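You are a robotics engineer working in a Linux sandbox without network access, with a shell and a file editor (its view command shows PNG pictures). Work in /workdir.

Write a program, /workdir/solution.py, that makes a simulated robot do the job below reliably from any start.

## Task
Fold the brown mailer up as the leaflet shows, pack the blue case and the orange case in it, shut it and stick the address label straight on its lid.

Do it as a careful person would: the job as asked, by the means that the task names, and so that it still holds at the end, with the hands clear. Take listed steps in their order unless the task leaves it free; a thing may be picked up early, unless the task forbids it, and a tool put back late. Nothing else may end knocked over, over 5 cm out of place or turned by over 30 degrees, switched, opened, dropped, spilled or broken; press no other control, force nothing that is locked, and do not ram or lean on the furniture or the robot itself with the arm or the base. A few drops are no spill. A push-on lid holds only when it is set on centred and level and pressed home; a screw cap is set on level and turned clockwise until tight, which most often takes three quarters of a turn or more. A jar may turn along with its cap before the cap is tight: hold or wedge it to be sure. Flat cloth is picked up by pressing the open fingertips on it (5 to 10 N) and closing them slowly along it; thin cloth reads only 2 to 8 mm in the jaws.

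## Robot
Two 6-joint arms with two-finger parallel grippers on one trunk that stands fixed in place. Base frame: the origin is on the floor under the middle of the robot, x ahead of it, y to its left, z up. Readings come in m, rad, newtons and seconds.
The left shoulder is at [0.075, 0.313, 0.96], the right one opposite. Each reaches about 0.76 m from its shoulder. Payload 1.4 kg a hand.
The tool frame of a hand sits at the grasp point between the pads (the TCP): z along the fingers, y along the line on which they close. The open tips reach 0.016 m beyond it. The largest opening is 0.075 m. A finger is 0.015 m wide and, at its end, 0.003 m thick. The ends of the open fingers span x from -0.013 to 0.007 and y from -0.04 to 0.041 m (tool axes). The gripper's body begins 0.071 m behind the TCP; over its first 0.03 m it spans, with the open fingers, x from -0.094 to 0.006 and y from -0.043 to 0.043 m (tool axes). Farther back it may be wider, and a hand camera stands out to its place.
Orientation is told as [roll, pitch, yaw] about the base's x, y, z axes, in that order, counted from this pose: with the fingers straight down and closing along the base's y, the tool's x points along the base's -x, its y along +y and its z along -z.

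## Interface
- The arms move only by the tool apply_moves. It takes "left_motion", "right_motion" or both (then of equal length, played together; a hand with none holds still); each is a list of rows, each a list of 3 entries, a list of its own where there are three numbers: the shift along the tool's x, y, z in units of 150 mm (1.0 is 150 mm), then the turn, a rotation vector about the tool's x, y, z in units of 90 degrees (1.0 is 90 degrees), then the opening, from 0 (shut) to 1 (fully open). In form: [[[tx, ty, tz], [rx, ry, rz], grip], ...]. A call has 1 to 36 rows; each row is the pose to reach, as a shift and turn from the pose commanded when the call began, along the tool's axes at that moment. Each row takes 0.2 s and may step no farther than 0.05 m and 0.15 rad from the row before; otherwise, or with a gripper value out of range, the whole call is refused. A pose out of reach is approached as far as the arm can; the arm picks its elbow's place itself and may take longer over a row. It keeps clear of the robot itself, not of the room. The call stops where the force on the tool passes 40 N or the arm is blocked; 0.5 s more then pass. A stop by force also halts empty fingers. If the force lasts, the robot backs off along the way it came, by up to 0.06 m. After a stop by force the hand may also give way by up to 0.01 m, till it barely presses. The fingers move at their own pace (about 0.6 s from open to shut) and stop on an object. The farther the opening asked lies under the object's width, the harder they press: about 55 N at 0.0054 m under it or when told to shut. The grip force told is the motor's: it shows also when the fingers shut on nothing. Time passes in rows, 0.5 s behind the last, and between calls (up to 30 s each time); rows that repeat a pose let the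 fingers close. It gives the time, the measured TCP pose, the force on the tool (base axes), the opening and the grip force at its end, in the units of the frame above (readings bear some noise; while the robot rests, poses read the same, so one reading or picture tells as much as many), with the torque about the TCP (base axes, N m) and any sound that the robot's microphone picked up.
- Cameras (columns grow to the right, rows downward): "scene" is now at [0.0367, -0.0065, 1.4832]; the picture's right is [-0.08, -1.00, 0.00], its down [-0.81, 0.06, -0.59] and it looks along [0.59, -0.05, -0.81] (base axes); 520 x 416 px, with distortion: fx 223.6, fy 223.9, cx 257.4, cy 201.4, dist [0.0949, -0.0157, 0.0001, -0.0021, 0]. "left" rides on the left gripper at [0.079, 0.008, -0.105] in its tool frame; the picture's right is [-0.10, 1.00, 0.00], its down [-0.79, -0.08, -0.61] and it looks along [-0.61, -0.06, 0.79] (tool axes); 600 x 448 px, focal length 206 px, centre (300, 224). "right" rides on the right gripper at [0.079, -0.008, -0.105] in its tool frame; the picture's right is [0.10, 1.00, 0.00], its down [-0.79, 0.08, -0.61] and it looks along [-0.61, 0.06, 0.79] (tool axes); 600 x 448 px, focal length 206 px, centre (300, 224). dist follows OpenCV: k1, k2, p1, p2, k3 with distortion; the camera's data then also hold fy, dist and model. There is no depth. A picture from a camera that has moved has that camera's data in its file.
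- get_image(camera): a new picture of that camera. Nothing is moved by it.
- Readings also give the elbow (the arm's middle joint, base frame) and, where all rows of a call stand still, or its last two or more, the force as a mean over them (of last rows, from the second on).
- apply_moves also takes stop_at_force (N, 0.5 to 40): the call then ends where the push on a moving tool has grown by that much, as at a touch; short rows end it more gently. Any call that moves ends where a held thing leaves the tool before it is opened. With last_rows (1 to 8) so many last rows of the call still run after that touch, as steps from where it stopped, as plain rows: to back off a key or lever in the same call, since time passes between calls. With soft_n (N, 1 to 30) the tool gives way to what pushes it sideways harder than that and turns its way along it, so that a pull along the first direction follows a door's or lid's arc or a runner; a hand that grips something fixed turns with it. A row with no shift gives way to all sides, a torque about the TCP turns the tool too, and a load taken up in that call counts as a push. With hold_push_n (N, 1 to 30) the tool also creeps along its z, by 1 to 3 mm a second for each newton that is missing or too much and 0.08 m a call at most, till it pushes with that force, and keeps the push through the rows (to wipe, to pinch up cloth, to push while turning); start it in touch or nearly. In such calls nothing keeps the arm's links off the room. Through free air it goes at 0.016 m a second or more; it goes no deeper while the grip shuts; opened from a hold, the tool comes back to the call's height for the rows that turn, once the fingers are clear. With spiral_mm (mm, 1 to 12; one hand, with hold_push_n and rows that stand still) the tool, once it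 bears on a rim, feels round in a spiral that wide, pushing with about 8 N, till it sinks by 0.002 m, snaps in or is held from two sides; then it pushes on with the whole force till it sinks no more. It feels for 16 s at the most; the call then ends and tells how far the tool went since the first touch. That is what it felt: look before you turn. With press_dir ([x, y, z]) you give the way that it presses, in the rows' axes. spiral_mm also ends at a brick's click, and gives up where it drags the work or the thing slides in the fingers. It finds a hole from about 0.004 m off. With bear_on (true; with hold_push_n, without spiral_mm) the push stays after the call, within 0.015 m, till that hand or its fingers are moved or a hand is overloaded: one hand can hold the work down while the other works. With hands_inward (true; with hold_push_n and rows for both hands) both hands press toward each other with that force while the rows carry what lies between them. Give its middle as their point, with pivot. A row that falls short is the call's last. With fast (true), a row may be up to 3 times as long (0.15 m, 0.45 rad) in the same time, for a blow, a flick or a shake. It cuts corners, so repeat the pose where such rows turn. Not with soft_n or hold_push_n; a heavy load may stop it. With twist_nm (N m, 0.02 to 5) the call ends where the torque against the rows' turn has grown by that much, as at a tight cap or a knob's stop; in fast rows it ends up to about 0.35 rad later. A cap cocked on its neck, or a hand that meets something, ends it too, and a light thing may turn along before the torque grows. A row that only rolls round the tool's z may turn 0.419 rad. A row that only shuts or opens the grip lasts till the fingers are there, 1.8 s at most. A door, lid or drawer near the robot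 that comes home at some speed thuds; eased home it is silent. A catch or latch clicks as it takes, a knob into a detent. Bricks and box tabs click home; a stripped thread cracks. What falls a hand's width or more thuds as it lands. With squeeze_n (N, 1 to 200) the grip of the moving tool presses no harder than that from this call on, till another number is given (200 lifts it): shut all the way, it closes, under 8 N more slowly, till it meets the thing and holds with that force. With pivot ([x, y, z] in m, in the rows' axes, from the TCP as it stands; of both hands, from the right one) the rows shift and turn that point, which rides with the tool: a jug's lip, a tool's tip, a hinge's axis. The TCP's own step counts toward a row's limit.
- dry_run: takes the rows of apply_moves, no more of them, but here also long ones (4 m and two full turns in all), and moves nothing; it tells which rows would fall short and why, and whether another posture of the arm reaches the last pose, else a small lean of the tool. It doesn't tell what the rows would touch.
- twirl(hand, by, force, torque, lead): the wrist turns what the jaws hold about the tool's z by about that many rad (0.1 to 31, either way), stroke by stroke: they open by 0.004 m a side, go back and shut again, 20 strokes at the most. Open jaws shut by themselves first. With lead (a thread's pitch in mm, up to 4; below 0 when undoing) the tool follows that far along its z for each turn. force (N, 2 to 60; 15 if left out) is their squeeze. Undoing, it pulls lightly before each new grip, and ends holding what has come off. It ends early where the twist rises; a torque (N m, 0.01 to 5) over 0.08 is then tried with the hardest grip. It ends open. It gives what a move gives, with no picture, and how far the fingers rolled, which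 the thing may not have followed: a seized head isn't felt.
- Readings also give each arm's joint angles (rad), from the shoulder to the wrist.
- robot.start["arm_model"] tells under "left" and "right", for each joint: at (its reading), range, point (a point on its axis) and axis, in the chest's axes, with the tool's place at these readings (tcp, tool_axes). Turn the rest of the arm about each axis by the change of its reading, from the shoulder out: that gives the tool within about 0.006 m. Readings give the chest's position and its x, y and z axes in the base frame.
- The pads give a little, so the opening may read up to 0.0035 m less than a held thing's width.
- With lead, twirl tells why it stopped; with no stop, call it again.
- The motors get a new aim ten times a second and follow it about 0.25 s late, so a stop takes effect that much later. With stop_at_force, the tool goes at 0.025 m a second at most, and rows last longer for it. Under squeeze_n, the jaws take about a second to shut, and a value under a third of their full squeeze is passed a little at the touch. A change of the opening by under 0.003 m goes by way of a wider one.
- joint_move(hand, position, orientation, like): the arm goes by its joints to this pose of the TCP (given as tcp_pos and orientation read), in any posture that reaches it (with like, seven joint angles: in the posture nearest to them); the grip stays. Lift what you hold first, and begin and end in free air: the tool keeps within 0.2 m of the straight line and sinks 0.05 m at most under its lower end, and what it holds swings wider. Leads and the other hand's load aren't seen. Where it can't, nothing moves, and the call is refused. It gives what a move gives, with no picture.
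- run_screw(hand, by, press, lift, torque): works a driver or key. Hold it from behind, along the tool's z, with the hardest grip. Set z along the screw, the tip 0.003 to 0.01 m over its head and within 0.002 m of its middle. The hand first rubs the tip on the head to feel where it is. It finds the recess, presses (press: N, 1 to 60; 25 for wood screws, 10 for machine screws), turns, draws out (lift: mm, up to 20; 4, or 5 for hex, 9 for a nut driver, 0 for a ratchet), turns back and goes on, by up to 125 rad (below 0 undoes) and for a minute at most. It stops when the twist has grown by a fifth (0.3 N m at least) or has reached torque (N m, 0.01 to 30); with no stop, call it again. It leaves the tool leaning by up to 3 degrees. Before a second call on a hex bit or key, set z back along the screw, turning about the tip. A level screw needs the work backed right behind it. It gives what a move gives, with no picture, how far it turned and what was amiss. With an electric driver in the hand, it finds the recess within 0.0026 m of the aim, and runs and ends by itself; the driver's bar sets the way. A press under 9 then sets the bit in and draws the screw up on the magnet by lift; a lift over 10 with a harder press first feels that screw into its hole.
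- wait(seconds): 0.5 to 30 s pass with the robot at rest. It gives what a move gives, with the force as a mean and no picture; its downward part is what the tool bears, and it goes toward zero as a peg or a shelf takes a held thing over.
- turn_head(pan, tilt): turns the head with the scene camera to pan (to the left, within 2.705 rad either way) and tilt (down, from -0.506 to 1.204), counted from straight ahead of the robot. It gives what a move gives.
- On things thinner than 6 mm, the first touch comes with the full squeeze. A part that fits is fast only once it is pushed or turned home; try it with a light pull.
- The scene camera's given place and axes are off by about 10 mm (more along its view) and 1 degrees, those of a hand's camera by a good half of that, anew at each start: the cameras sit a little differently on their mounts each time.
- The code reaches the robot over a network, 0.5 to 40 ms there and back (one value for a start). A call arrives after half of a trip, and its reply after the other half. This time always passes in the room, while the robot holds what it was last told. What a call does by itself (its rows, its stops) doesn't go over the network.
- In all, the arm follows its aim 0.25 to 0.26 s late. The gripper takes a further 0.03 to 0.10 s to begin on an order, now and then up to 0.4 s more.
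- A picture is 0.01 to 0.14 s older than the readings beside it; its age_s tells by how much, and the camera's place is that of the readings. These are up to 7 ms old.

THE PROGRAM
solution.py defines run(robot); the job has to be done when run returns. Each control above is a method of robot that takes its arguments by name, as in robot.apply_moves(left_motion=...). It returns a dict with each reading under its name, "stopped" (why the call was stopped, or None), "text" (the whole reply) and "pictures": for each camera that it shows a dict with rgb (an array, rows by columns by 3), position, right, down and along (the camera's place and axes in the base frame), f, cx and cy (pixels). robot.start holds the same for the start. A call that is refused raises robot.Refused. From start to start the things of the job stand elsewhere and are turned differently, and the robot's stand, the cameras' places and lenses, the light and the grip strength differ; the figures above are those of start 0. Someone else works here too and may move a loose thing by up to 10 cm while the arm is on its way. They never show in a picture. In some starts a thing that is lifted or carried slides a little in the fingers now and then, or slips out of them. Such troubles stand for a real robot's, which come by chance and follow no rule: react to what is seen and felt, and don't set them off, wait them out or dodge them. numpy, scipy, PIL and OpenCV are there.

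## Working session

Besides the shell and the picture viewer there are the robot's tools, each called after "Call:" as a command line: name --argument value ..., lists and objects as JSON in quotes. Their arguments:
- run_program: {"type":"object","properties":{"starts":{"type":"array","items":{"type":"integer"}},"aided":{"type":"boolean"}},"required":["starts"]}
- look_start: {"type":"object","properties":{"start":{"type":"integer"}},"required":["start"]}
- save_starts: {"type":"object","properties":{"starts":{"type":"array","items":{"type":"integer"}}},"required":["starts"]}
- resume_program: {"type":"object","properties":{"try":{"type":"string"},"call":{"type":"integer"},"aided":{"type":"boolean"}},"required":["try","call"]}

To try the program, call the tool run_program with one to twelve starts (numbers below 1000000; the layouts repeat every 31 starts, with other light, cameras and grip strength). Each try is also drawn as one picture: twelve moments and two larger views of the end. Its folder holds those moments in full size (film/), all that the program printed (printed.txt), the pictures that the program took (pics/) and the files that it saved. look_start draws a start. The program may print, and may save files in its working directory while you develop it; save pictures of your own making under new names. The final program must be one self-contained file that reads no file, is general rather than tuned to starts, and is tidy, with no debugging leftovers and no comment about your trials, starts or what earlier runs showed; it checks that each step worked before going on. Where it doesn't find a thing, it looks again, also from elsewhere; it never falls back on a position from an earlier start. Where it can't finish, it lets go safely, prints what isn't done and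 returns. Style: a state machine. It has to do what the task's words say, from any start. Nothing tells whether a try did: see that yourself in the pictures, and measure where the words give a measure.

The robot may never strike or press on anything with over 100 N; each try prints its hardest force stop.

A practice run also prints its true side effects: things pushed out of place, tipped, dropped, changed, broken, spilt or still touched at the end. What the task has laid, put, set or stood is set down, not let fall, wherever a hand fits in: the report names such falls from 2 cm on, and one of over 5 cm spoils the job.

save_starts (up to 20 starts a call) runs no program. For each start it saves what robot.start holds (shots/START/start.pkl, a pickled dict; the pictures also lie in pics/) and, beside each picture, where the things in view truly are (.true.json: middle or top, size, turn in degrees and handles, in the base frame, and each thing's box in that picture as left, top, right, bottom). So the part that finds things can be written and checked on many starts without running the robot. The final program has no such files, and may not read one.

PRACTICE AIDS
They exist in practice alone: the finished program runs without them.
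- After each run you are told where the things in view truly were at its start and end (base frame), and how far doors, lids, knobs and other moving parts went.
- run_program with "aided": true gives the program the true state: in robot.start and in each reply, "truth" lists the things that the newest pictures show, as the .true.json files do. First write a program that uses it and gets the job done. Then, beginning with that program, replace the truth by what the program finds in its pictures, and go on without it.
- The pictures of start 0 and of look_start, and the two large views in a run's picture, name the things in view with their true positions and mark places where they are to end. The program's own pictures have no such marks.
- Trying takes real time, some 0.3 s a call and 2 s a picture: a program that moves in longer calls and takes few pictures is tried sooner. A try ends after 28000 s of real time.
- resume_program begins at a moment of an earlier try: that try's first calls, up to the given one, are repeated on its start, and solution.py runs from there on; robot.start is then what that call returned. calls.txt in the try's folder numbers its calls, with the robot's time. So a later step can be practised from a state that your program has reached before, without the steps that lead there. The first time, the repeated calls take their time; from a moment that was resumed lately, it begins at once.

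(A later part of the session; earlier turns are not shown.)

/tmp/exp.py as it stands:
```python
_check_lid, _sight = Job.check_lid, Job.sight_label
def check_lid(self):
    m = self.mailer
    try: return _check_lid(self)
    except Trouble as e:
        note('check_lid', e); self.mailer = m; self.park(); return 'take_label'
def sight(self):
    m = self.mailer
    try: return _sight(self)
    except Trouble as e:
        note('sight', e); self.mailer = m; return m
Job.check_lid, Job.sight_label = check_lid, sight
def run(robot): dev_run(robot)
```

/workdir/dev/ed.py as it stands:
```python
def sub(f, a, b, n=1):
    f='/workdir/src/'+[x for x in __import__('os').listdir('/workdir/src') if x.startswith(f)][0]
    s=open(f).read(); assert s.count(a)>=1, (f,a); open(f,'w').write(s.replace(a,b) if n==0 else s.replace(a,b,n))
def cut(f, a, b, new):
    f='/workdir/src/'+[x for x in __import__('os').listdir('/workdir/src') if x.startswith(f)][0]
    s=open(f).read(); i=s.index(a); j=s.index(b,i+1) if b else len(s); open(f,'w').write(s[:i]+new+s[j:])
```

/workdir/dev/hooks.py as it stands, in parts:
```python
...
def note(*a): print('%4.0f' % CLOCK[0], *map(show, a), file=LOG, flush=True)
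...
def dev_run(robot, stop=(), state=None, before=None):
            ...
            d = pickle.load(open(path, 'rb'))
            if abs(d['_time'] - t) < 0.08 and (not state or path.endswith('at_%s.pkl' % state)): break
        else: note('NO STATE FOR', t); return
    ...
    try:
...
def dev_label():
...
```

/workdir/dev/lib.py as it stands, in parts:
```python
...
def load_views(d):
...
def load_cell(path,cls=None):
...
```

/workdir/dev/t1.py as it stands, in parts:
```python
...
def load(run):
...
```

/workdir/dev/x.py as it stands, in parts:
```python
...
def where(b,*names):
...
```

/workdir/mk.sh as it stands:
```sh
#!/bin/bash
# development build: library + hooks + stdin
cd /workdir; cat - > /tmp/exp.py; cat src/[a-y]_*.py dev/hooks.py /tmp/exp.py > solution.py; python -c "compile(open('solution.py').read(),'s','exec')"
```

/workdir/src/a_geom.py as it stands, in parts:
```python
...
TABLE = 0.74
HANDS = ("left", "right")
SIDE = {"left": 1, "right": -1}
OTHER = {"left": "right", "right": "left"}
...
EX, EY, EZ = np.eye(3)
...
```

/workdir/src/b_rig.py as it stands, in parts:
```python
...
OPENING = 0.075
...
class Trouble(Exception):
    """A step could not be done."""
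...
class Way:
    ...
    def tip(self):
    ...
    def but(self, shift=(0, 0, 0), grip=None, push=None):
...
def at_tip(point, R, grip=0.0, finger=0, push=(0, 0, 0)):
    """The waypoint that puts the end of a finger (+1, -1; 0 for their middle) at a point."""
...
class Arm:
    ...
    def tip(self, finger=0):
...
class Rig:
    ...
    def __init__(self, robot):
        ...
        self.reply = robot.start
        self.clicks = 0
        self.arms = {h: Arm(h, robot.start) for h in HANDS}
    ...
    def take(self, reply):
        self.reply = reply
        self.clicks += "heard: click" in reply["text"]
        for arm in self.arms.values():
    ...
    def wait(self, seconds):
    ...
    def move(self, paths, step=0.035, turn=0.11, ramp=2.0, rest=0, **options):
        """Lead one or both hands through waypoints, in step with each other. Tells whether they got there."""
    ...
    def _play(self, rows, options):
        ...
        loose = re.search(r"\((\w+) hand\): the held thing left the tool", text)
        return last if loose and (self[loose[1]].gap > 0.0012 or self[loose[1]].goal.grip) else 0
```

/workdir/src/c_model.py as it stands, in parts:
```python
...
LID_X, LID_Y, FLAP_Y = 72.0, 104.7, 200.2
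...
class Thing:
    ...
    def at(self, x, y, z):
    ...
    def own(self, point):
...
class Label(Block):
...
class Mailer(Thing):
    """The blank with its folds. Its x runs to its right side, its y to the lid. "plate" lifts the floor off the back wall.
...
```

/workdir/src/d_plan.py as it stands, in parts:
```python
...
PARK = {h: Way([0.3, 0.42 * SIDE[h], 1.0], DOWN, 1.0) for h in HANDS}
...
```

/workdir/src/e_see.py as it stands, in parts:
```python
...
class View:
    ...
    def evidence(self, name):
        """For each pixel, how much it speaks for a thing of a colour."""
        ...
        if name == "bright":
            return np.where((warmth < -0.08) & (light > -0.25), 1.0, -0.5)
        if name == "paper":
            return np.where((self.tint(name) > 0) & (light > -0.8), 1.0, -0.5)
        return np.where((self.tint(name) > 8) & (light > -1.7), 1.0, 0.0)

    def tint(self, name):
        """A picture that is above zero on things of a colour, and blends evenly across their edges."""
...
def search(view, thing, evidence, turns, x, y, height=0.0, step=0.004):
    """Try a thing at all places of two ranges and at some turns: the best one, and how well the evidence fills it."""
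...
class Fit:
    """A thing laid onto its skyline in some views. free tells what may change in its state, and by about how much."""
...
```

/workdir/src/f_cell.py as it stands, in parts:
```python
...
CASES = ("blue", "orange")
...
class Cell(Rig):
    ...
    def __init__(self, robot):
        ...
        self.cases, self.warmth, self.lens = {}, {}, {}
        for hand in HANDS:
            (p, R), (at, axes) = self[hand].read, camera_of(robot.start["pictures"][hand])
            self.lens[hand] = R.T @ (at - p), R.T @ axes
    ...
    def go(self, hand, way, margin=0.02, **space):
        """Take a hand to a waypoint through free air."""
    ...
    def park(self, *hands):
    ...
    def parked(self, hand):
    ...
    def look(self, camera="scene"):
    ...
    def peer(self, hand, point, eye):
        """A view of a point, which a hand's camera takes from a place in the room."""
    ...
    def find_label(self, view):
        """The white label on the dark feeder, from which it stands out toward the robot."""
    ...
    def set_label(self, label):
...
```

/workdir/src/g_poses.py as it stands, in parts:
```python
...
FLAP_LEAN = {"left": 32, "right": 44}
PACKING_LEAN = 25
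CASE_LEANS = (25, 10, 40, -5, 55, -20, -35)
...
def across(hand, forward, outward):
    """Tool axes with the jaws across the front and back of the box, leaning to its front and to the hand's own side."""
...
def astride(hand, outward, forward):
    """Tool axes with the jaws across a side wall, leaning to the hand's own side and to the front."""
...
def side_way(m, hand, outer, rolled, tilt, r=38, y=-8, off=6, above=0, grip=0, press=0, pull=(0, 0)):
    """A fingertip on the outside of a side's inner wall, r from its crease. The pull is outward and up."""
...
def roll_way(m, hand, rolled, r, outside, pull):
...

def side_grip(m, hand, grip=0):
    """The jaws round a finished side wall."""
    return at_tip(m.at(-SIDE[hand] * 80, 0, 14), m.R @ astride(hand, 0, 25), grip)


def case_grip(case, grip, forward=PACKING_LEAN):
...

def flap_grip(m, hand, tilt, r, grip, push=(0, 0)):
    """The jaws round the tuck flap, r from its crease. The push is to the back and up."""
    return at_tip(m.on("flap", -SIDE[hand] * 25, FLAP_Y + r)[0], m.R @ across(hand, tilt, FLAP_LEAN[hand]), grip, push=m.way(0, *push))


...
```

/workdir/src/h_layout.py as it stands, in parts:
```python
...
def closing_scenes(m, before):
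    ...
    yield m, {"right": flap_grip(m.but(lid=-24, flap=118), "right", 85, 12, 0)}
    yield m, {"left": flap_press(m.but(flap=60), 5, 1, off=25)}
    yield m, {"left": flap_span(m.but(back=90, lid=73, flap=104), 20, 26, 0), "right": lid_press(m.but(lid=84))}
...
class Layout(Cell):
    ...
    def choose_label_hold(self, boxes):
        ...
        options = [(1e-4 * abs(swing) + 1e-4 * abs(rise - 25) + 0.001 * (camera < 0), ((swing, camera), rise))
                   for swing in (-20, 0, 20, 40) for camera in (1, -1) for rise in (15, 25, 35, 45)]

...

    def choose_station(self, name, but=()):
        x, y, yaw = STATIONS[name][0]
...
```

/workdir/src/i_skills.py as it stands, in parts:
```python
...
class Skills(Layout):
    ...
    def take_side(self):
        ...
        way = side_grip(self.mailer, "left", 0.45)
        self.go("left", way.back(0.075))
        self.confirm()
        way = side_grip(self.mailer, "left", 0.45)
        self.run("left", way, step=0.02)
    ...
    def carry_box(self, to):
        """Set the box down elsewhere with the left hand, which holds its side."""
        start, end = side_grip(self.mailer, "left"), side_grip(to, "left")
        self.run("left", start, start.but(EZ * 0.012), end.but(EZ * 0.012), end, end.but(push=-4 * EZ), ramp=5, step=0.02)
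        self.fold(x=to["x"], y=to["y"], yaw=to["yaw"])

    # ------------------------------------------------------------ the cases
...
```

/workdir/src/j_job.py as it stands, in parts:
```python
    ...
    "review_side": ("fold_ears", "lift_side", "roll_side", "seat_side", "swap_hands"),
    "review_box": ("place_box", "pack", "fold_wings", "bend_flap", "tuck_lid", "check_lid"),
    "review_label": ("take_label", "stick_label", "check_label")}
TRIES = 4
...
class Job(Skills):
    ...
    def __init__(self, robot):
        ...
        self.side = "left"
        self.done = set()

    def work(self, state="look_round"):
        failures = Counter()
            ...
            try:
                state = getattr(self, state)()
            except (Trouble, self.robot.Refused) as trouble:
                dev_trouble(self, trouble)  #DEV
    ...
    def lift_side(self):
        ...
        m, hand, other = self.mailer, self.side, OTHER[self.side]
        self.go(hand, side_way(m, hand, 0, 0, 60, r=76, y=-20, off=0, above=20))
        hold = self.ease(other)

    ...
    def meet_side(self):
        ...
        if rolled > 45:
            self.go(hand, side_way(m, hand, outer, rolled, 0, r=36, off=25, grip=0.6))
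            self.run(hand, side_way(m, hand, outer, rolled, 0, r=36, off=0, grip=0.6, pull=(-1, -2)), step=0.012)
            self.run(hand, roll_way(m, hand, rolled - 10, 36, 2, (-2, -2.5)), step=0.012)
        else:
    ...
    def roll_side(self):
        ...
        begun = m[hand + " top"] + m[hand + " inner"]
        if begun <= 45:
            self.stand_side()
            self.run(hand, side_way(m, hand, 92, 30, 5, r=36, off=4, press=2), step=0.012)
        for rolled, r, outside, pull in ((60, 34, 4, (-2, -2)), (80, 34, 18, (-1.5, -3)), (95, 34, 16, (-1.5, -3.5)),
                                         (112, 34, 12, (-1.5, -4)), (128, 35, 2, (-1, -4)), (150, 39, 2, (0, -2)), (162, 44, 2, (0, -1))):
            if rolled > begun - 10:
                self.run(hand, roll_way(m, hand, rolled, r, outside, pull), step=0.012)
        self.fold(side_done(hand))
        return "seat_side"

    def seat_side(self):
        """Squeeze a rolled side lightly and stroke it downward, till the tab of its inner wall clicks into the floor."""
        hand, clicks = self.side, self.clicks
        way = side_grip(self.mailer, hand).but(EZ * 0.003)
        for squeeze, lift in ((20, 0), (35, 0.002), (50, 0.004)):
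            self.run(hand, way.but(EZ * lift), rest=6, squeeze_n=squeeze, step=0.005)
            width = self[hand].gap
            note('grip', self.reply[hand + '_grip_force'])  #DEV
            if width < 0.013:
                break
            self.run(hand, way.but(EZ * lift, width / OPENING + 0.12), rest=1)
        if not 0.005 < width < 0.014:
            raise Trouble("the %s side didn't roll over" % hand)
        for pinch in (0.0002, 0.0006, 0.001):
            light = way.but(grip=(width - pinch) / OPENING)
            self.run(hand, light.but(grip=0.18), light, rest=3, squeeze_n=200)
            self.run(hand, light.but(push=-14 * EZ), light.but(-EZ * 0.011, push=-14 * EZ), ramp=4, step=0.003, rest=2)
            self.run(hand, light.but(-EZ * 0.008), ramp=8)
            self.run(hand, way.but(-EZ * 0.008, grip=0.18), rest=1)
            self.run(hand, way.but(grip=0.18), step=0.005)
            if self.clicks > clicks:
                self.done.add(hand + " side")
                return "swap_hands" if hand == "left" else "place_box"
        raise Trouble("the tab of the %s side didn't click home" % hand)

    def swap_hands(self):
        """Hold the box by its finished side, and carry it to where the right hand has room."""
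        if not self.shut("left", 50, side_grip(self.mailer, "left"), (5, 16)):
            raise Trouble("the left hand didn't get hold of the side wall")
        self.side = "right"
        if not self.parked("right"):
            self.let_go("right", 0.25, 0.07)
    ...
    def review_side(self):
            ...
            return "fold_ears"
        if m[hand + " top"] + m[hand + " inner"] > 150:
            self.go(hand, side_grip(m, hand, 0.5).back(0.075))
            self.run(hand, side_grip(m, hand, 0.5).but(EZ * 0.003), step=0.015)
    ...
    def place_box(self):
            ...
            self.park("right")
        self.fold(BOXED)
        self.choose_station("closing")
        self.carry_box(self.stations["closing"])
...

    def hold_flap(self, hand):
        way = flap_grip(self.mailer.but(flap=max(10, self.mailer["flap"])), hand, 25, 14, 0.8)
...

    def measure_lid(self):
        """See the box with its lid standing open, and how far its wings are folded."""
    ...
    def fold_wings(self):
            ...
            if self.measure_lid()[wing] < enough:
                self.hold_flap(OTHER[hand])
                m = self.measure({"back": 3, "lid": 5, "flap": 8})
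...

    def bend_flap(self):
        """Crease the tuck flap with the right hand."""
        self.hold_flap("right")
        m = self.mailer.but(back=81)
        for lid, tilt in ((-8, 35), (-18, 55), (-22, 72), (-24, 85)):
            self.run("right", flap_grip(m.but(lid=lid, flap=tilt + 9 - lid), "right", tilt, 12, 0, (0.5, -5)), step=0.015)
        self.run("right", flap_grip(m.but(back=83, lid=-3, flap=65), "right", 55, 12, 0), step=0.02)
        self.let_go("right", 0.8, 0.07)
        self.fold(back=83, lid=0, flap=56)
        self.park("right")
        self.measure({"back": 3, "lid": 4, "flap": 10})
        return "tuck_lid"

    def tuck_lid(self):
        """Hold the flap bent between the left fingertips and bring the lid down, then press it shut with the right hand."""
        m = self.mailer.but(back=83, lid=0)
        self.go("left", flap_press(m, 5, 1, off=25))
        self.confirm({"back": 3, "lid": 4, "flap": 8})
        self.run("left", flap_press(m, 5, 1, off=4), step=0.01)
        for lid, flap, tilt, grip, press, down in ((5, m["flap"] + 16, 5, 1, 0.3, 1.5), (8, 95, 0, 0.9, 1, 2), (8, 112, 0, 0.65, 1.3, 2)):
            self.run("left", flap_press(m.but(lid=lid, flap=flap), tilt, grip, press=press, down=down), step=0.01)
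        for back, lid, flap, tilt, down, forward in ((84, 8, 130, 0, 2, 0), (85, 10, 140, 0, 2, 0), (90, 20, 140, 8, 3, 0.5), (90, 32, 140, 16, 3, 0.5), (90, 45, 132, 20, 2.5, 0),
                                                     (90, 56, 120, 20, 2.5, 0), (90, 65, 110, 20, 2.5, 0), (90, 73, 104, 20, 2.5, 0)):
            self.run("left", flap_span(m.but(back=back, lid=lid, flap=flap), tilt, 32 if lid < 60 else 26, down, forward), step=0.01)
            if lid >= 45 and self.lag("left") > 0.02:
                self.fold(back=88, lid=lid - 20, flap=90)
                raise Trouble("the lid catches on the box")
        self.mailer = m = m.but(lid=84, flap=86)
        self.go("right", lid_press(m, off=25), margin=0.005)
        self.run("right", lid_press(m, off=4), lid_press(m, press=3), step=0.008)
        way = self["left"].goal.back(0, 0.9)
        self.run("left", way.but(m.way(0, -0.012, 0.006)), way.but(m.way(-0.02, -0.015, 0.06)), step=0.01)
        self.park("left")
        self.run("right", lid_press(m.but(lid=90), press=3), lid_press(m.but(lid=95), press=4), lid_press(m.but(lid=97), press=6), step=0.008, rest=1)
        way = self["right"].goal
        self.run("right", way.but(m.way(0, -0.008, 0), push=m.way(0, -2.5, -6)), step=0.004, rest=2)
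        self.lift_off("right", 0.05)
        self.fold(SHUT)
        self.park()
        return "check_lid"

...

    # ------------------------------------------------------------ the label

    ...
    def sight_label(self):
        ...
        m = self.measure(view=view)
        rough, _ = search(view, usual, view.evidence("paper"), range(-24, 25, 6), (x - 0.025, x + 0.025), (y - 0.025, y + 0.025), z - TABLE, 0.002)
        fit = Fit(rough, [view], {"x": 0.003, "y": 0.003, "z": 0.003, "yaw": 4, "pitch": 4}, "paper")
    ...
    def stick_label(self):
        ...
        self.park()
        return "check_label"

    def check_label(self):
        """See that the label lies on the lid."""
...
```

```bash
cd /workdir && for s in 8 9 11 13 14 15 17 20 21; do echo "== $s"; awk '/STATE take_label/{p=1} /STATE stick_label/{p=0} p' runs/101_start$s/log.txt | grep "hold\|\.take_label\|\.shut" | cut -c1-90; done; cat > /tmp/t.py <<'E'
exec(open('/workdir/dev/lib.py').read())
V=load_views('runs/101_start8'); r=V[-1]; print(r['camera'],r['t']); print(r['truth']['address label'])
f=sorted(glob.glob('runs/101_start8/film/*')); print(f[-3:])
a=cv2.imread(f[-1]); print(a.shape)
b=np.uint8(r['view'].rgb[...,::-1])
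cv2.imwrite('my/a.png',np.hstack([cv2.resize(a,(a.shape[1]*448//a.shape[0],448)),b]))
E
python /tmp/t.py
```

```text
== 8
 734 label hold (0, -1) 45 room -5
 739   .take_label r(306 -245 74) lag(1 -1 -2) g37.0  | m 2 -2 -0 0d
 741   .shut r(310 -248 77) lag(6 -7 -7) g1.0  | m 2 -2 -0 0d
 742   .take_label r(309 -244 85) lag(9 -13 -65) g0.0  | m 2 -2 -0 0d
== 9
 752 label hold (0, 1) 45 room 14
 758   .take_label r(328 -150 77) lag(2 -1 1) g37.3  | m -4 1 -0 1d
 760   .shut r(327 -147 86) lag(2 -1 2) g0.1  | m -4 1 -0 1d
 764   .take_label r(324 -137 152) lag(1 -1 2) g0.1  | m -4 1 -0 1d
== 11
1093 label hold (0, 1) 35 room 20
1100   .take_label r(319 -104 75) lag(-1 -5 -1) g37.7  | m -2 -1 -0 -0d
1101   .shut r(318 -103 79) lag(-2 -6 -3) g13.9  | m -2 -1 -0 -0d
1102   .shut r(319 -98 88) lag(-1 -1 5) g0.5  | m -2 -1 -0 -0d
1106   .take_label r(322 -88 152) lag(-1 -2 2) g0.5  | m -2 -1 -0 -0d
== 13
 818 label hold (0, 1) 35 room 20
 826   .take_label r(425 -68 76) lag(-1 -1 0) g37.4  | m -7 -4 -0 0d
 828   .shut r(427 -64 86) lag(1 1 3) g11.6  | m -7 -4 -0 0d
 829   .shut r(426 -66 83) lag(-1 -1 0) g0.6  | m -7 -4 -0 0d
 833   .take_label r(427 -54 152) lag(-1 -1 2) g0.5  | m -7 -4 -0 0d
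== 14
 773 label hold (0, 1) 35 room 20
 781   .take_label r(430 -116 75) lag(-0 -0 -1) g37.1  | m 3 0 -0 0d
 783   .shut r(432 -113 84) lag(2 1 1) g10.2  | m 3 0 -0 0d
 784   .shut r(432 -113 84) lag(1 1 2) g0.3  | m 3 0 -0 0d
 788   .take_label r(433 -102 152) lag(0 0 2) g0.3  | m 3 0 -0 0d
== 15
 670 label hold (0, 1) 25 room 20
 677   .take_label r(326 -9 76) lag(-0 -1 0) g37.3  | m -4 1 -0 1d
 679   .shut r(326 -5 82) lag(-1 1 2) g15.8  | m -4 1 -0 1d
 680   .shut r(325 -6 81) lag(-2 0 0) g0.2  | m -4 1 -0 1d
 684   .take_label r(332 5 150) lag(-0 -0 -0) g0.2  | m -4 1 -0 1d
== 17
 717 label hold (0, 1) 45 room 2
 723   .take_label r(442 -149 76) lag(0 -0 -0) g37.0  | m 6 -0 -0 -0d
 725   .shut r(444 -146 84) lag(3 -1 0) g0.5  | m 6 -0 -0 -0d
 729   .take_label r(441 -134 150) lag(1 0 0) g0.5  | m 6 -0 -0 -0d
== 20
 782 label hold (0, 1) 35 room 20
 789   .take_label r(299 -110 75) lag(0 -0 -1) g37.4  | m 3 -3 -0 -0d
 791   .shut r(299 -111 80) lag(-2 -3 -3) g10.8  | m 3 -3 -0 -0d
 792   .shut r(300 -106 88) lag(-0 2 5) g0.4  | m 3 -3 -0 -0d
 796   .take_label r(304 -97 151) lag(-1 0 1) g0.4  | m 3 -3 -0 -0d
== 21
 692 label hold (0, 1) 35 room 20
 699   .take_label r(375 -50 75) lag(-1 1 -1) g37.9  | m -0 0 -0 0d
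 700   .shut r(375 -47 82) lag(-0 2 -1) g23.4  | m -0 0 -0 0d
 702   .shut r(375 -47 83) lag(-1 2 0) g5.9  | m -0 0 -0 0d
 703   .shut r(375 -47 82) lag(-1 1 -1) g0.6  | m -0 0 -0 0d
 707   .take_label r(377 -35 150) lag(1 2 0) g0.6  | m -0 0 -0 0d
right 737.4
{'name': 'address label', 'centre': [0.348, -0.263, 0.815], 'size': [0.05, 0.07, 0.0], 'yaw': -53.0, 'tilt': 0, 'foot_top_z': [0.815, 0.816]}
['runs/101_start8/film/09_661s.png', 'runs/101_start8/film/10_690s.png', 'runs/101_start8/film/11_747s.png']
(400, 640, 3)
```

View /workdir/my/a.png

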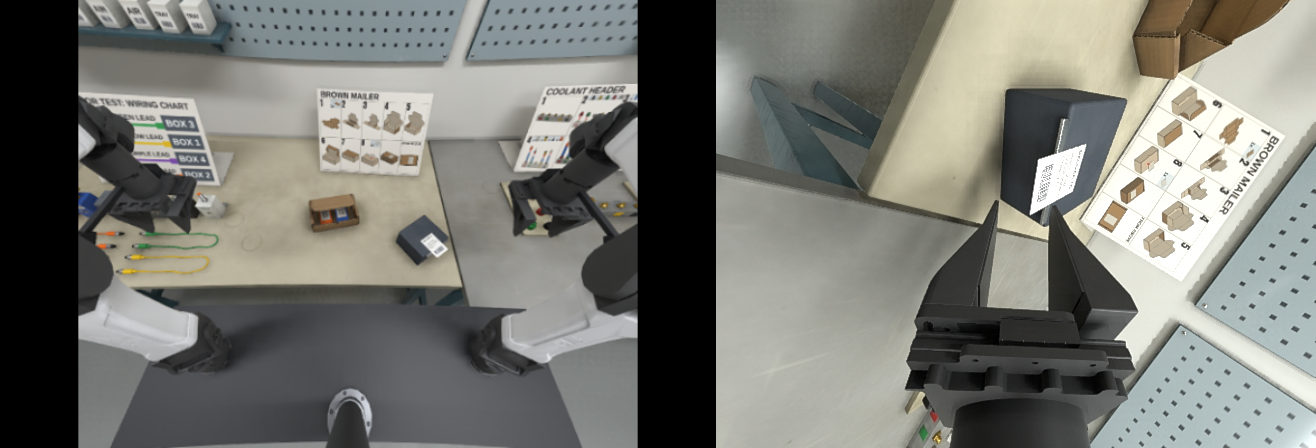

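```bash
cd /workdir && ls shots | head -40 | tr '\n' ' '; ls shots/8 shots/8/pics; cat > /tmp/t.py <<'E'
exec(open('/workdir/dev/lib.py').read())
c=load_cell('runs/101_start8/at_take_label.pkl')
import io
for s in range(31):
    f=glob.glob('shots/%d/**/*scene*.true.json'%s,recursive=True)
    if not f: continue
    T=json.load(open(f[0])); T=T if isinstance(T,list) else T.get('things',T)
    t=[t for t in T if t['name']=='address label'][0]
    yaw=t['yaw']; yaw=yaw-180 if yaw>0 else yaw
    c.set_label(Label(x=t['centre'][0],y=t['centre'][1],z=0.075,yaw=yaw))
    print(s,t['centre'][:2],yaw,end=' '); 
    c.bench=None
    c.choose_label_hold([Mailer(x=0.465,y=0.088,yaw=-78)])
E
python /tmp/t.py
```

```text
0 1 10 11 12 13 14 15 16 17 18 19 2 20 21 22 23 24 25 26 27 28 29 3 30 4 5 6 7 8 9 shots/8:
pics
start.pkl

shots/8/pics:
000_left.json
000_left.png
000_left.true.json
000_right.json
000_right.png
000_right.true.json
000_scene.json
000_scene.png
000_scene.true.json
0 [0.542, -0.262] -116.0    0 label hold (0, 1) 25 room 20
1 [0.479, -0.222] -105.0    0 label hold (0, 1) 25 room 20
2 [0.509, -0.315] -77.0    0 label hold (0, 1) 35 room 20
3 [0.553, -0.394] -61.0    0 label hold (20, -1) 25 room 20
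4 [0.406, -0.263] -56.0    0 label hold (20, -1) 35 room 20
5 [0.5, -0.318] -70.0    0 label hold (-20, 1) 35 room 20
6 [0.481, -0.253] -62.0    0 label hold (20, -1) 25 room 20
7 [0.464, -0.254] -99.0    0 label hold (0, 1) 35 room 20
8 [0.348, -0.263] -53.0    0 label hold (40, -1) 45 room 20
9 [0.435, -0.241] -66.0    0 label hold (20, -1) 25 room 20
10 [0.358, -0.253] -71.0    0 label hold (40, -1) 45 room 20
11 [0.445, -0.245] -93.0    0 label hold (0, 1) 35 room 19
12 [0.48, -0.281] -79.0    0 label hold (0, 1) 45 room 20
13 [0.512, -0.339] -79.0    0 label hold (0, 1) 35 room 20
14 [0.488, -0.35] -90.0    0 label hold (0, 1) 35 room 20
15 [0.565, -0.222] -101.0    0 label hold (0, 1) 25 room 20
16 [0.675, -0.228] -57.0    0 label hold (0, 1) 25 room 20
17 [0.414, -0.359] -78.0    0 label hold (20, -1) 45 room 20
18 [0.62, -0.189] -80.0    0 label hold (0, 1) 25 room 20
19 [0.559, -0.372] -75.0    0 label hold (0, 1) 25 room 20
20 [0.476, -0.232] -100.0    0 label hold (0, 1) 35 room 20
21 [0.515, -0.276] -85.0    0 label hold (0, 1) 35 room 20
22 [0.495, -0.363] -90.0    0 label hold (0, 1) 35 room 20
23 [0.343, -0.311] -87.0    0 label hold (20, -1) 45 room -1
24 [0.5, -0.164] -118.0    0 label hold (0, 1) 25 room 20
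25 [0.347, -0.169] -100.0    0 label hold (-20, 1) 45 room 3
26 [0.514, -0.293] -75.0    0 label hold (0, 1) 35 room 20
27 [0.546, -0.185] -93.0    0 label hold (0, 1) 25 room 20
28 [0.358, -0.259] -66.0    0 label hold (20, -1) 45 room 18
29 [0.503, -0.231] -59.0    0 label hold (-20, 1) 35 room 20
30 [0.556, -0.344] -59.0    0 label hold (20, -1) 25 room 20
```

```bash
cd /workdir && cat > /tmp/e.py <<'E'
exec(open('/workdir/dev/ed.py').read())
# --- rig
sub('b','self.clicks = 0','self.clicked = False')
sub('b','self.clicks += "heard: click" in reply["text"]','self.clicked |= "heard: click" in reply["text"]')
sub('b','return last if loose and (self[loose[1]].gap > 0.0012 or self[loose[1]].goal.grip) else 0','return last if loose and self[loose[1]].gap >= 0.25 * self[loose[1]].holds else 0')
# --- see
sub('e','''        if name == "paper":
            return np.where((self.tint(name) > 0) & (light > -0.8), 1.0, -0.5)
''','')
sub('e','(warmth < -0.08) & (light > -0.25)','(warmth < -0.08) & (light > -0.25)')
# --- poses
sub('g','''def side_grip(m, hand, grip=0):
    """The jaws round a finished side wall."""
    return at_tip(m.at(-SIDE[hand] * 80, 0, 14), m.R @ astride(hand, 0, 25), grip)
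''','''def side_grip(m, hand, grip=0):
    """The jaws round a finished side wall; further forward if the lid's wing is in the way."""
    y, forward = (-15, 50) if m[hand + " wing"] > 45 else (0, 25)
    return at_tip(m.at(-SIDE[hand] * 80, y, 14), m.R @ astride(hand, 0, forward), grip)
''')
sub('g','''def flap_grip(m, hand, tilt, r, grip, push=(0, 0)):
    """The jaws round the tuck flap, r from its crease. The push is to the back and up."""
    return at_tip(m.on("flap", -SIDE[hand] * 25, FLAP_Y + r)[0], m.R @ across(hand, tilt, FLAP_LEAN[hand]), grip, push=m.way(0, *push))
''','''def flap_slope(m):
    """How far the tuck flap leans forward."""
    return m["back"] + m["lid"] + m["flap"] - 90


def flap_grip(m, hand, x, tilt, grip=0.0, push=(0, 0)):
    """The jaws round the tuck flap, near its crease. The push is to the back and up."""
    point = m.on("flap", x, FLAP_Y + 12 + 2.5 * grip)[0]
    return at_tip(point, m.R @ across(hand, tilt, FLAP_LEAN[hand]), grip, push=m.way(0, *push))
''')
sub('g','PACKING_LEAN = 25','BENDING_X = -6\nPACKING_LEAN = 25')
cut('h','''    for hand in HANDS:
        yield m, {hand: flap_grip''','''    yield m, {"left": flap_press''','''    for hand, x in (("left", -25), ("right", 25), ("right", BENDING_X)):
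        yield m, {hand: flap_grip(m.but(flap=10), hand, x, 25, 0.8).back(0.05)}
        yield m, {hand: flap_grip(m.but(lid=-3, flap=28), hand, x, 20)}
    yield m, {"right": flap_grip(m.but(lid=-20, flap=116), "right", BENDING_X, 87)}
''')
sub('h','for swing in (-20, 0, 20, 40) for camera in (1, -1) for rise in (15, 25, 35, 45)]','for swing in range(-30, 51, 10) for camera in (1, -1) for rise in (15, 25, 35, 45, 52)]')
# --- skills
sub('i','''        start, end = side_grip(self.mailer, "left"), side_grip(to, "left")
        self.run("left", start, start.but(EZ * 0.012), end.but(EZ * 0.012), end, end.but(push=-4 * EZ), ramp=5, step=0.02)
        self.fold(x=to["x"], y=to["y"], yaw=to["yaw"])
''','''        start = side_grip(self.mailer, "left")
        self.fold(x=to["x"], y=to["y"], yaw=to["yaw"])
        end = side_grip(self.mailer, "left")
        self.run("left", start, start.but(EZ * 0.012), end.but(EZ * 0.012), end, end.but(push=-4 * EZ), ramp=5, step=0.02)
''')
sub('i','''        self.go("left", way.back(0.075))
        self.confirm()
''','''        self.go("left", way.back(0.075))
        self.confirm({"back": 3, "lid": 4, "flap": 8})
''')
# --- job
sub('j','"tuck_lid", "check_lid"),','"tuck_lid", "press_lid", "check_lid"),')
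sub('j','("take_label", "stick_label", "check_label")','("take_label", "stick_label", "smooth_label")')
sub('j','''        self.done = set()

''','''        self.done, self.visits = set(), Counter()

''')
sub('j','''            try:
                state = getattr(self, state)()''','''            self.visits[state] += 1
            try:
                state = getattr(self, state)()''')
sub('j','''        self.go(hand, side_way(m, hand, 0, 0, 60, r=76, y=-20, off=0, above=20))
''','''        self.clicked = False
        self.go(hand, side_way(m, hand, 0, 0, 60, r=76, y=-20, off=0, above=20))
''')
sub('j','''            if rolled > begun - 10:
                self.run(hand, roll_way(m, hand, rolled, r, outside, pull), step=0.012)
''','''            if begun <= 45:
                self.run(hand, roll_way(m, hand, rolled, r, outside, pull), step=0.012)
            elif rolled > begun - 10:
                self.run(hand, roll_way(m, hand, rolled, max(r, 42), 2, pull), step=0.012)
''')
sub('j','self.go(hand, side_way(m, hand, outer, rolled, 0, r=36, off=25, grip=0.6))','self.go(hand, side_way(m, hand, outer, rolled, 0, r=42, off=25, grip=0.6))')
sub('j','side_way(m, hand, outer, rolled, 0, r=36, off=0, grip=0.6, pull=(-1, -2))','side_way(m, hand, outer, rolled, 0, r=42, off=0, grip=0.6, pull=(-1, -2))')
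sub('j','roll_way(m, hand, rolled - 10, 36, 2, (-2, -2.5))','roll_way(m, hand, rolled - 10, 42, 2, (-2, -2.5))')
cut('j','    def seat_side(self):','    def swap_hands','''    def seat_side(self):
        """Squeeze a rolled side lightly and stroke it downward, till the tab of its inner wall clicks into the floor."""
        hand = self.side
        way = side_grip(self.mailer, hand).but(EZ * 0.003)
        for squeeze, lift in ((20, 0), (35, 0.002), (50, 0.004)):
            self.run(hand, way.but(EZ * lift), rest=6, squeeze_n=squeeze, step=0.005)
            width = self[hand].gap
            note('grip', self.reply[hand + '_grip_force'])  #DEV
            if width < 0.0105:
                break
            self.run(hand, way.but(EZ * lift, width / OPENING + 0.12), rest=1)
        if not 0.005 < width < 0.014 or self.lag(hand) > 0.025:
            raise Trouble("the %s side didn't roll over" % hand)
        for _ in range(7):
            light = way.but(EZ * 0.004, width / OPENING)
            self.run(hand, way.but(grip=0.18), way.but(EZ * 0.007, 0.18), light, rest=3, squeeze_n=200)
            before = self[hand].tip()[2]
            self.move({hand: [light.but(push=-14 * EZ), light.but(-EZ * 0.014, push=-14 * EZ)]}, ramp=4, step=0.003, rest=2)
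            slid = before - self[hand].tip()[2] > 0.007
            self.run(hand, light.but(-EZ * 0.011), ramp=8)
            self.run(hand, way.but(-EZ * 0.007, 0.18), rest=1)
            if self.clicked and slid:
                break
            width += -0.0003 if slid else 0.0005
        self.run(hand, way.but(grip=0.18), step=0.005)
        if not self.clicked:
            raise Trouble("the tab of the %s side didn't click home" % hand)
        self.done.add(hand + " side")
        return "swap_hands" if hand == "left" else "place_box"

''')
sub('j','''        if m[hand + " top"] + m[hand + " inner"] > 150:
''','''        self.clicked = m[hand + " top"] + m[hand + " inner"] > 150  # it stays rolled by itself only with its tab in
        if self.clicked:
''')
cut('j','    def hold_flap(self','    def measure_lid','''    def hold_flap(self, hand, x):
        """Pinch the tuck flap. The hand goes along with the lid as the pinch bends it, so that the box stays where it is."""
        def opened(m):
            return flap_grip(m.but(flap=max(10, m["flap"])), hand, x, np.clip(flap_slope(m), 25, 60), 0.8)

        self.go(hand, opened(self.mailer).back(0.06))
        m = self.confirm({"back": 3, "lid": 4, "flap": 8})
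        self.run(hand, opened(m), step=0.015)
        tilt = np.clip(flap_slope(m), 20, 60)
        bend = tilt - flap_slope(m)
        self.fold(lid=m["lid"] + 0.35 * bend, flap=m["flap"] + 0.65 * bend)
        if not self.shut(hand, 40, flap_grip(self.mailer, hand, x, tilt)):
            raise Trouble("the %s hand missed the tuck flap" % hand)
        self.run(hand, flap_grip(self.mailer, hand, x, tilt, push=(0, -3)))

''')
sub('j','self.hold_flap(OTHER[hand])','self.hold_flap(OTHER[hand], -25 * s)')
cut('j','    def bend_flap(self)','    # ------------------------------------------------------------ the label','''    def bend_flap(self):
        """Crease the tuck flap with the right hand."""
        self.hold_flap("right", BENDING_X)
        m = self.mailer.but(back=81)
        for lid, tilt in ((-4, 35), (-14, 55), (-18, 72), (-20, 87)):
            if tilt > flap_slope(m):
                self.run("right", flap_grip(m.but(lid=lid, flap=tilt + 9 - lid), "right", BENDING_X, tilt, push=(0.5, -5)), step=0.015)
        self.wait(3)
        self.run("right", flap_grip(m.but(back=83, lid=0, flap=62), "right", BENDING_X, 55), step=0.02)
        self.let_go("right", 0.8, 0.07)
        self.fold(back=83, lid=0, flap=56)
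        self.park("right")
        self.measure({"back": 3, "lid": 4, "flap": 10})
        return "tuck_lid"

    def tuck_lid(self):
        """Hold the flap bent between the left fingertips and bring the lid down, till the right hand takes it over."""
        def standing(m):
            return m.but(back=83, lid=max(0, m["back"] + m["lid"] - 83), flap=56)

        self.go("left", flap_press(standing(self.mailer), 15, 1, off=25))
        m = standing(self.confirm({"back": 3, "lid": 4, "flap": 8}))
        self.run("left", flap_press(m, 5, 1, off=4), step=0.01)
        for lid, flap, tilt, grip, press, down in ((5, 72, 5, 1, 0.3, 1.5), (8, 95, 0, 0.9, 1, 2), (8, 112, 0, 0.65, 1.3, 2)):
            self.run("left", flap_press(m.but(lid=m["lid"] + lid, flap=flap), tilt, grip, press=press, down=down), step=0.01)
        for back, lid, flap, tilt, down, forward in (
                (84, 8, 130, 0, 2, 0), (85, 10, 140, 0, 2, 0), (90, 20, 140, 8, 3, 0.5), (90, 32, 140, 16, 3, 0.5),
                (90, 45, 132, 20, 2.5, 0), (90, 56, 120, 20, 2.5, 0), (90, 65, 110, 20, 2.5, 0), (90, 73, 104, 20, 2.5, 0)):
            pose = m.but(back=back, lid=max(lid, m["lid"] + 8), flap=flap)
            self.run("left", flap_span(pose, tilt, 32 if lid < 60 else 26, down, forward), step=0.01)
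            _, behind, below = (self["left"].goal.tip - self["left"].tip()) @ m.R
            if lid == 10 and behind > 0.007 and below < -0.012:
                self.fold(lid=m["lid"] + 5, flap=50)
                raise Trouble("the tuck flap doesn't bend")
            if lid >= 45 and self.lag("left") > 0.025:
                self.fold(back=86, lid=lid - 20, flap=80)
                raise Trouble("the lid catches on the box")
        self.mailer = m = m.but(lid=84, flap=86)
        self.meet_lid()
        way = self["left"].goal.back(0, 0.9)
        self.run("left", way.but(m.way(0, -0.012, 0.006)), way.but(m.way(-0.02, -0.015, 0.06)), step=0.01)
        self.park("left")
        return "press_lid"

    def meet_lid(self):
        self.go("right", lid_press(self.mailer, off=25), margin=0.005)
        self.run("right", lid_press(self.mailer, off=4), lid_press(self.mailer, press=3), step=0.008)

    def press_lid(self):
        """Press the lid home with the right hand, and draw it toward the front wall, which seats the flap."""
        if self.parked("right"):
            self.meet_lid()
        m = self.mailer.but(back=83)
        self.run("right", *[lid_press(m.but(lid=lid), press=force) for lid, force in ((90, 3), (95, 4), (98, 6))], step=0.008, rest=1)
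        way = self["right"].goal
        self.run("right", way.but(m.way(0, -0.008, 0), push=m.way(0, -2.5, -7)), step=0.004, rest=2)
        self.wait(10)
        self.lift_off("right", 0.05)
        self.fold(SHUT)
        self.park()
        return "check_lid"

    def check_lid(self):
        """Look at the lid from the side, to see that it has stayed down."""
        m = self.measure({"back": 3})
        view = self.peer("left", m.at(0, -10, 58), m.at(-215, -45, 125))
        seen = self.measure({"z": 0.004, "back": 2, "lid": 6}, [[{"lid": angle} for angle in (45, 60, 75, 90)]], view)
        gaping = 180 - seen["back"] - seen["lid"]
        self.mailer = m.but(back=seen["back"], lid=seen["lid"])
        self.park("left")
        self.done.discard("lid")
        if gaping > 4.5 and self.visits["press_lid"] < 3 + ("label" in self.done):
            return "press_lid"
        if gaping > 12:
            raise Trouble("the lid doesn't stay shut")
        self.done.add("lid")
        self.fold(SHUT)
        return None if "label" in self.done else "take_label"

    def review_box(self):
        """See how the box stands, and fetch it if it has been moved to where the hands have no room."""
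        self.clear_hands()
        lids = [{"lid": angle} for angle in (0, 20, 40, 55, 90)] if self.visits["tuck_lid"] else [{}]
        m = self.measure({"back": 3, "lid": 6, "flap": 12}, [lids])
        if m["lid"] > 35:
            return "press_lid"
        if apart(m, self.stations["closing"]) > 0.025 and self.station_room("closing", m) < 0.002:
            self.take_side()
            return "place_box"
        return "fold_wings" if self.done >= {name + " case" for name in CASES} else "pack"

''')
sub('h','''    def choose_station(self, name, but=()):''','''    def station_room(self, name, m):
        return min(self.scene_gaps(self.scenes(name, Mailer(x=m["x"], y=m["y"], yaw=m["yaw"])), CASES))

    def choose_station(self, name, but=()):''')
sub('j','''        self.fold(BOXED)
        self.choose_station("closing")''','''        self.fold(BOXED)
        self.choose_station("closing", but=[name for name in CASES if name + " case" in self.done])''')
sub('j','view.evidence("paper"), range(-24, 25, 6)','view.evidence("bright"), range(-24, 25, 6)')
sub('j','return "check_label"','return "smooth_label"')
cut('j','    def check_label(self)',None,'''    def smooth_label(self):
        """See that the label lies on the lid, and press its corners on."""
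        m = self.measure()
        view = self.peer("left", m.at(0, 0, 58), m.at(-70, -10, 250))
        m = self.measure(view=view)
        x, y, z = m.at(LABEL_X, 0, 58)
        rough, filled = search(view, Label(x=x, y=y, z=z - TABLE, yaw=m["yaw"]), view.evidence("bright"), range(-40, 41, 8),
                               (x - 0.035, x + 0.035), (y - 0.05, y + 0.05), z - TABLE, 0.002)
        fit = Fit(rough, [view], {"x": 0.003, "y": 0.003, "yaw": 4}, "paper")
        note("stuck label %.2f" % filled, fit, m.own(fit.thing.middle), fit.thing["yaw"] - m["yaw"]); dev_label()  #DEV
        if filled < 0.4 or fit.share < 0.6:
            raise Trouble("the label doesn't lie on the lid")
        corners = [m.own(fit.thing.at(x, y, 0))[:2] for x, y in ((-15, 24), (15, 24), (15, -24), (-15, -24))]
        self.go("left", wipe_way(m, *corners[0], 85), margin=0.008)
        for x, y in corners:
            self.run("left", *[wipe_way(m, x, y, z, down) for z, down in ((72, 0), (62, 0), (58, 2), (58, 6))], step=0.008, rest=1)
            self.run("left", wipe_way(m, x, y, 58), wipe_way(m, x, y, 72), step=0.008, ramp=3)
        self.lift_off("left")
        self.park()
        dev_label()  #DEV
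        self.done.add("label")
        return "check_lid"

    def review_label(self):
        """See whether the label is still on its feeder, in the right hand or on the lid."""
        self.withdraw("left")
        if not self.parked("right"):
            self.lift_off("right", 0.04)
            self.go("right", PARK["right"].but(grip=self["right"].goal.grip))
        with suppress(Trouble):
            self.find_label(self.look())
            return "take_label"
        return "smooth_label" if self["right"].goal.grip else "stick_label"
''')
E
python /tmp/e.py && cat >> dev/hooks.py <<'E'
Job.dev_defaults = dict(clicked=False, visits=Counter())
E
./mk.sh <<'E'
def run(robot): dev_run(robot)
E
head -30 src/a_geom.py; grep "STATE fold_wings\|STATE place_box" runs/101_start{9,17,8}/log.txt | cut -c1-80; grep "STATE seat_side" runs/101_start19/log.txt | cut -c1-50
```

```text
import re
from collections import Counter
from contextlib import suppress
from functools import cached_property

import cv2
import numpy as np
from scipy.ndimage import gaussian_filter1d
from scipy.optimize import least_squares
from scipy.sparse.csgraph import dijkstra
from scipy.spatial.transform import Rotation

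# ---------------------------------------------------------------- geometry

TABLE = 0.74
HANDS = ("left", "right")
SIDE = {"left": 1, "right": -1}
OTHER = {"left": "right", "right": "left"}
DOWN = np.diag([-1.0, 1.0, -1.0])
EX, EY, EZ = np.eye(3)
DEG = np.pi / 180


def rot_x(a):
    c, s = np.cos(a), np.sin(a)
    return np.array([[1, 0, 0], [0, c, -s], [0, s, c]])


def rot_y(a):
    c, s = np.cos(a), np.sin(a)
runs/101_start9/log.txt: 527 STATE place_box #300 at <x 383 y 197 yaw -91 plate 
runs/101_start9/log.txt: 600 STATE fold_wings #340 at <x 457 y 90 yaw -78 plate 
runs/101_start17/log.txt: 497 STATE place_box #267 at <x 430 y 149 yaw -84 plate
runs/101_start17/log.txt: 566 STATE fold_wings #313 at <x 451 y 87 yaw -79 plate
runs/101_start8/log.txt: 499 STATE place_box #279 at <x 398 y 225 yaw -70 plate 
runs/101_start8/log.txt: 580 STATE fold_wings #319 at <x 454 y 66 yaw -72 plate 
 486 STATE seat_side #260 at <x 436 y -76 yaw -99 
 565 STATE seat_side #313 at <x 443 y 122 yaw -83 
 614 STATE seat_side #340 at <x 442 y 122 yaw -84 
 641 STATE seat_side #354 at <x 443 y 121 yaw -84 
 691 STATE seat_side #386 at <x 446 y 119 yaw -84 
```

Call:
resume_program --try "101_start9" --call 340 --aided true

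```text
start 9: the program ran to its end; ended at 600 s after 0 calls; force stops 0; side effects: none; picture: runs/102_start9/film.png
truly, at the start (base frame, m): brown mailer middle [0.457, 0.099, 0.741], turned 145.0 degrees; blue case middle [0.371, 0.362, 0.748], turned 110.0 degrees; brown mailer inside top [0.455, 0.095, 0.743], turned 145.0 degrees; orange case middle [0.615, 0.362, 0.748], turned -58.0 degrees; address label middle [0.435, -0.241, 0.815], turned -66.0 degrees; brown mailer right lid wing middle [0.294, 0.026, 0.741], turned to 0.0 degrees (shut 90.0, open 0.0); brown mailer right front ear middle [0.418, 0.219, 0.741], turned to -0.0 degrees (shut 90.0, open 0.0); brown mailer right inner wall middle [0.317, 0.197, 0.741], turned to -0.0 degrees (shut 90.0, open 0.0); brown mailer right wall top middle [0.341, 0.18, 0.741], turned to -0.0 degrees (shut 90.0, open 0.0); brown mailer tuck flap middle [0.328, -0.085, 0.741], turned to -0.0 degrees (shut 90.0, open 0.0); brown mailer right outer wall middle [0.366, 0.162, 0.741], turned to -0.0 degrees (shut 90.0, open 0.0); brown mailer lid middle [0.37, -0.026, 0.741], turned to -0.0 degrees (shut 90.0, open 0.0); brown mailer right back ear middle [0.331, 0.095, 0.741], turned to 0.0 degrees (shut 90.0, open 0.0); brown mailer back wall middle [0.413, 0.035, 0.741], turned to -0.0 degrees (shut 90.0, open 0.0); brown mailer front wall middle [0.501, 0.161, 0.741], turned to 0.0 degrees (shut 90.0, open 0.0); brown mailer left lid wing middle [0.445, -0.079, 0.741], turned to 0.0 degrees (shut 90.0, open 0.0)
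truly, at the end (base frame, m): brown mailer middle [0.457, 0.095, 0.741], turned -78.0 degrees; blue case middle [0.466, 0.064, 0.751], turned 103.0 degrees; brown mailer inside top [0.461, 0.095, 0.743], turned -78.0 degrees; orange case middle [0.453, 0.127, 0.751], turned -77.0 degrees; address label middle [0.435, -0.241, 0.815], turned -66.0 degrees; yellow lead middle [0.313, 0.562, 0.743]; green lead middle [0.397, 0.562, 0.743]; brown mailer left lid wing middle [0.498, 0.197, 0.844], turned to 1.3 degrees (shut 90.0, open 0.0); label feeder middle [0.479, -0.222, 0.777], turned -66.0 degrees; brown mailer left wall top middle [0.44, 0.173, 0.797], turned to 84.6 degrees (shut 90.0, open 0.0); green knurled adaptor middle [0.46, -0.625, 0.767], turned -90.0 degrees; brown mailer left front ear middle [0.409, 0.167, 0.77], turned to 89.3 degrees (shut 90.0, open 0.0); yellow plug middle [0.29, 0.688, 0.747], turned 5.0 degrees; brown mailer left outer wall middle [0.44, 0.176, 0.769], turned to 89.4 degrees (shut 90.0, open 0.0); yellow plug middle [0.336, 0.688, 0.747], turned 1.0 degrees; brown mailer left inner wall middle [0.441, 0.169, 0.77], turned to 94.6 degrees (shut 90.0, open 0.0)
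truly, parts that move: brown mailer right lid wing turns from 90 (shut) to 0 (open) degrees: 0 at the start, 0 to 1.5 on the way, 1.1 at the end; brown mailer right front ear turns from 90 (shut) to 0 (open) degrees: -0 at the start, -0.3 to 155.2 on the way, 89.3 at the end; brown mailer right inner wall turns from 90 (shut) to 0 (open) degrees: -0 at the start, -0 to 112.3 on the way, 99.6 at the end; brown mailer right wall top turns from 90 (shut) to 0 (open) degrees: -0 at the start, -0.1 to 88.6 on the way, 79.5 at the end; brown mailer tuck flap turns from 90 (shut) to 0 (open) degrees: -0 at the start, -0 to 0.8 on the way, 0.7 at the end; brown mailer right outer wall turns from 90 (shut) to 0 (open) degrees: -0 at the start, -1.9 to 91.2 on the way, 89.5 at the end; brown mailer lid turns from 90 (shut) to 0 (open) degrees: -0 at the start, -0 to 12.9 on the way, 0.6 at the end; brown mailer right back ear turns from 90 (shut) to 0 (open) degrees: 0 at the start, -5.4 to 157.3 on the way, 89.3 at the end
```

```bash
cd /workdir && cat runs/102_start9/log.txt | cut -c1-200; cat runs/102_start9/printed.txt | head; sed -n '338,343p' runs/101_start9/calls.txt | cut -c1-150; python - <<'E'
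import pickle
d=pickle.load(open('/workdir/runs/101_start9/at_fold_wings.pkl','rb')); print(d['_time'],d['_call'])
E
```

```text
   0 NO STATE FOR 599.900
338 599.8 s apply_moves
339 599.8 s get_image
340 599.9 s get_image
341 599.9 s get_image
342 603.7 s apply_moves
343 603.7 s get_image
599.8 340
```

```bash
cd /workdir && sed -i "s/if abs(d\['_time'\] - t) < 0.08/if abs(d['_time'] - t) < 0.16/" dev/hooks.py && ./mk.sh <<'E'
def run(robot): dev_run(robot)
E
```

```text
(no output)
```

Call:
resume_program --try "101_start9" --call 340 --aided true

```text
start 9: the program ran to its end; ended at 862 s after 138 calls; force stops 0; side effects: none; picture: runs/103_start9/film.png
truly, at the start (base frame, m): brown mailer middle [0.457, 0.099, 0.741], turned 145.0 degrees; blue case middle [0.371, 0.362, 0.748], turned 110.0 degrees; brown mailer inside top [0.455, 0.095, 0.743], turned 145.0 degrees; orange case middle [0.615, 0.362, 0.748], turned -58.0 degrees; address label middle [0.435, -0.241, 0.815], turned -66.0 degrees; brown mailer right lid wing middle [0.294, 0.026, 0.741], turned to 0.0 degrees (shut 90.0, open 0.0); brown mailer right front ear middle [0.418, 0.219, 0.741], turned to -0.0 degrees (shut 90.0, open 0.0); brown mailer right inner wall middle [0.317, 0.197, 0.741], turned to -0.0 degrees (shut 90.0, open 0.0); brown mailer right wall top middle [0.341, 0.18, 0.741], turned to -0.0 degrees (shut 90.0, open 0.0); brown mailer tuck flap middle [0.328, -0.085, 0.741], turned to -0.0 degrees (shut 90.0, open 0.0); brown mailer right outer wall middle [0.366, 0.162, 0.741], turned to -0.0 degrees (shut 90.0, open 0.0); brown mailer lid middle [0.37, -0.026, 0.741], turned to -0.0 degrees (shut 90.0, open 0.0); brown mailer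 right back ear middle [0.331, 0.095, 0.741], turned to 0.0 degrees (shut 90.0, open 0.0); brown mailer back wall middle [0.413, 0.035, 0.741], turned to -0.0 degrees (shut 90.0, open 0.0); brown mailer front wall middle [0.501, 0.161, 0.741], turned to 0.0 degrees (shut 90.0, open 0.0); brown mailer left lid wing middle [0.445, -0.079, 0.741], turned to 0.0 degrees (shut 90.0, open 0.0)
truly, at the end (base frame, m): brown mailer middle [0.47, 0.097, 0.741], turned -78.0 degrees; address label middle [0.485, 0.077, 0.796], turned -79.0 degrees; yellow lead middle [0.313, 0.562, 0.743]; green lead middle [0.397, 0.562, 0.743]; label feeder middle [0.479, -0.222, 0.777], turned -66.0 degrees; green knurled adaptor middle [0.46, -0.625, 0.767], turned -90.0 degrees; brown mailer left wall top middle [0.453, 0.176, 0.797], turned to 84.4 degrees (shut 90.0, open 0.0); brown mailer left front ear middle [0.422, 0.169, 0.77], turned to 89.8 degrees (shut 90.0, open 0.0); brown mailer left outer wall middle [0.453, 0.179, 0.769], turned to 89.5 degrees (shut 90.0, open 0.0); yellow plug middle [0.29, 0.688, 0.747], turned 5.0 degrees; yellow plug middle [0.336, 0.688, 0.747], turned 1.0 degrees; brown mailer left inner wall middle [0.454, 0.172, 0.77], turned to 94.9 degrees (shut 90.0, open 0.0); green plug middle [0.374, 0.688, 0.747], turned 178.0 degrees; green plug middle [0.42, 0.688, 0.747], turned 1.0 degrees; brown mailer lid middle [0.47, 0.097, 0.794], turned to 91.4 degrees (shut 90.0, open 0.0); brown mailer front wall middle [0.418, 0.086, 0.768], turned to 81.8 degrees (shut 90.0, open 0.0)
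truly, parts that move: brown mailer right lid wing turns from 90 (shut) to 0 (open) degrees: 0 at the start, 0 to 172 on the way, 99.5 at the end; brown mailer right front ear turns from 90 (shut) to 0 (open) degrees: -0 at the start, -0 to 89.7 on the way, 89.7 at the end; brown mailer right inner wall turns from 90 (shut) to 0 (open) degrees: -0 at the start, -0 to 99.7 on the way, 99.7 at the end; brown mailer right wall top turns from 90 (shut) to 0 (open) degrees: -0 at the start, -0 to 79.5 on the way, 79.4 at the end; brown mailer tuck flap turns from 90 (shut) to 0 (open) degrees: -0 at the start, -0 to 117 on the way, 87.9 at the end; brown mailer right outer wall turns from 90 (shut) to 0 (open) degrees: -0 at the start, -0 to 89.6 on the way, 89.6 at the end; brown mailer lid turns from 90 (shut) to 0 (open) degrees: -0 at the start, -0.6 to 99.4 on the way, 91.4 at the end; brown mailer right back ear turns from 90 (shut) to 0 (open) degrees: 0 at the start, 0 to 89.4 on the way, 89.4 at the end
```

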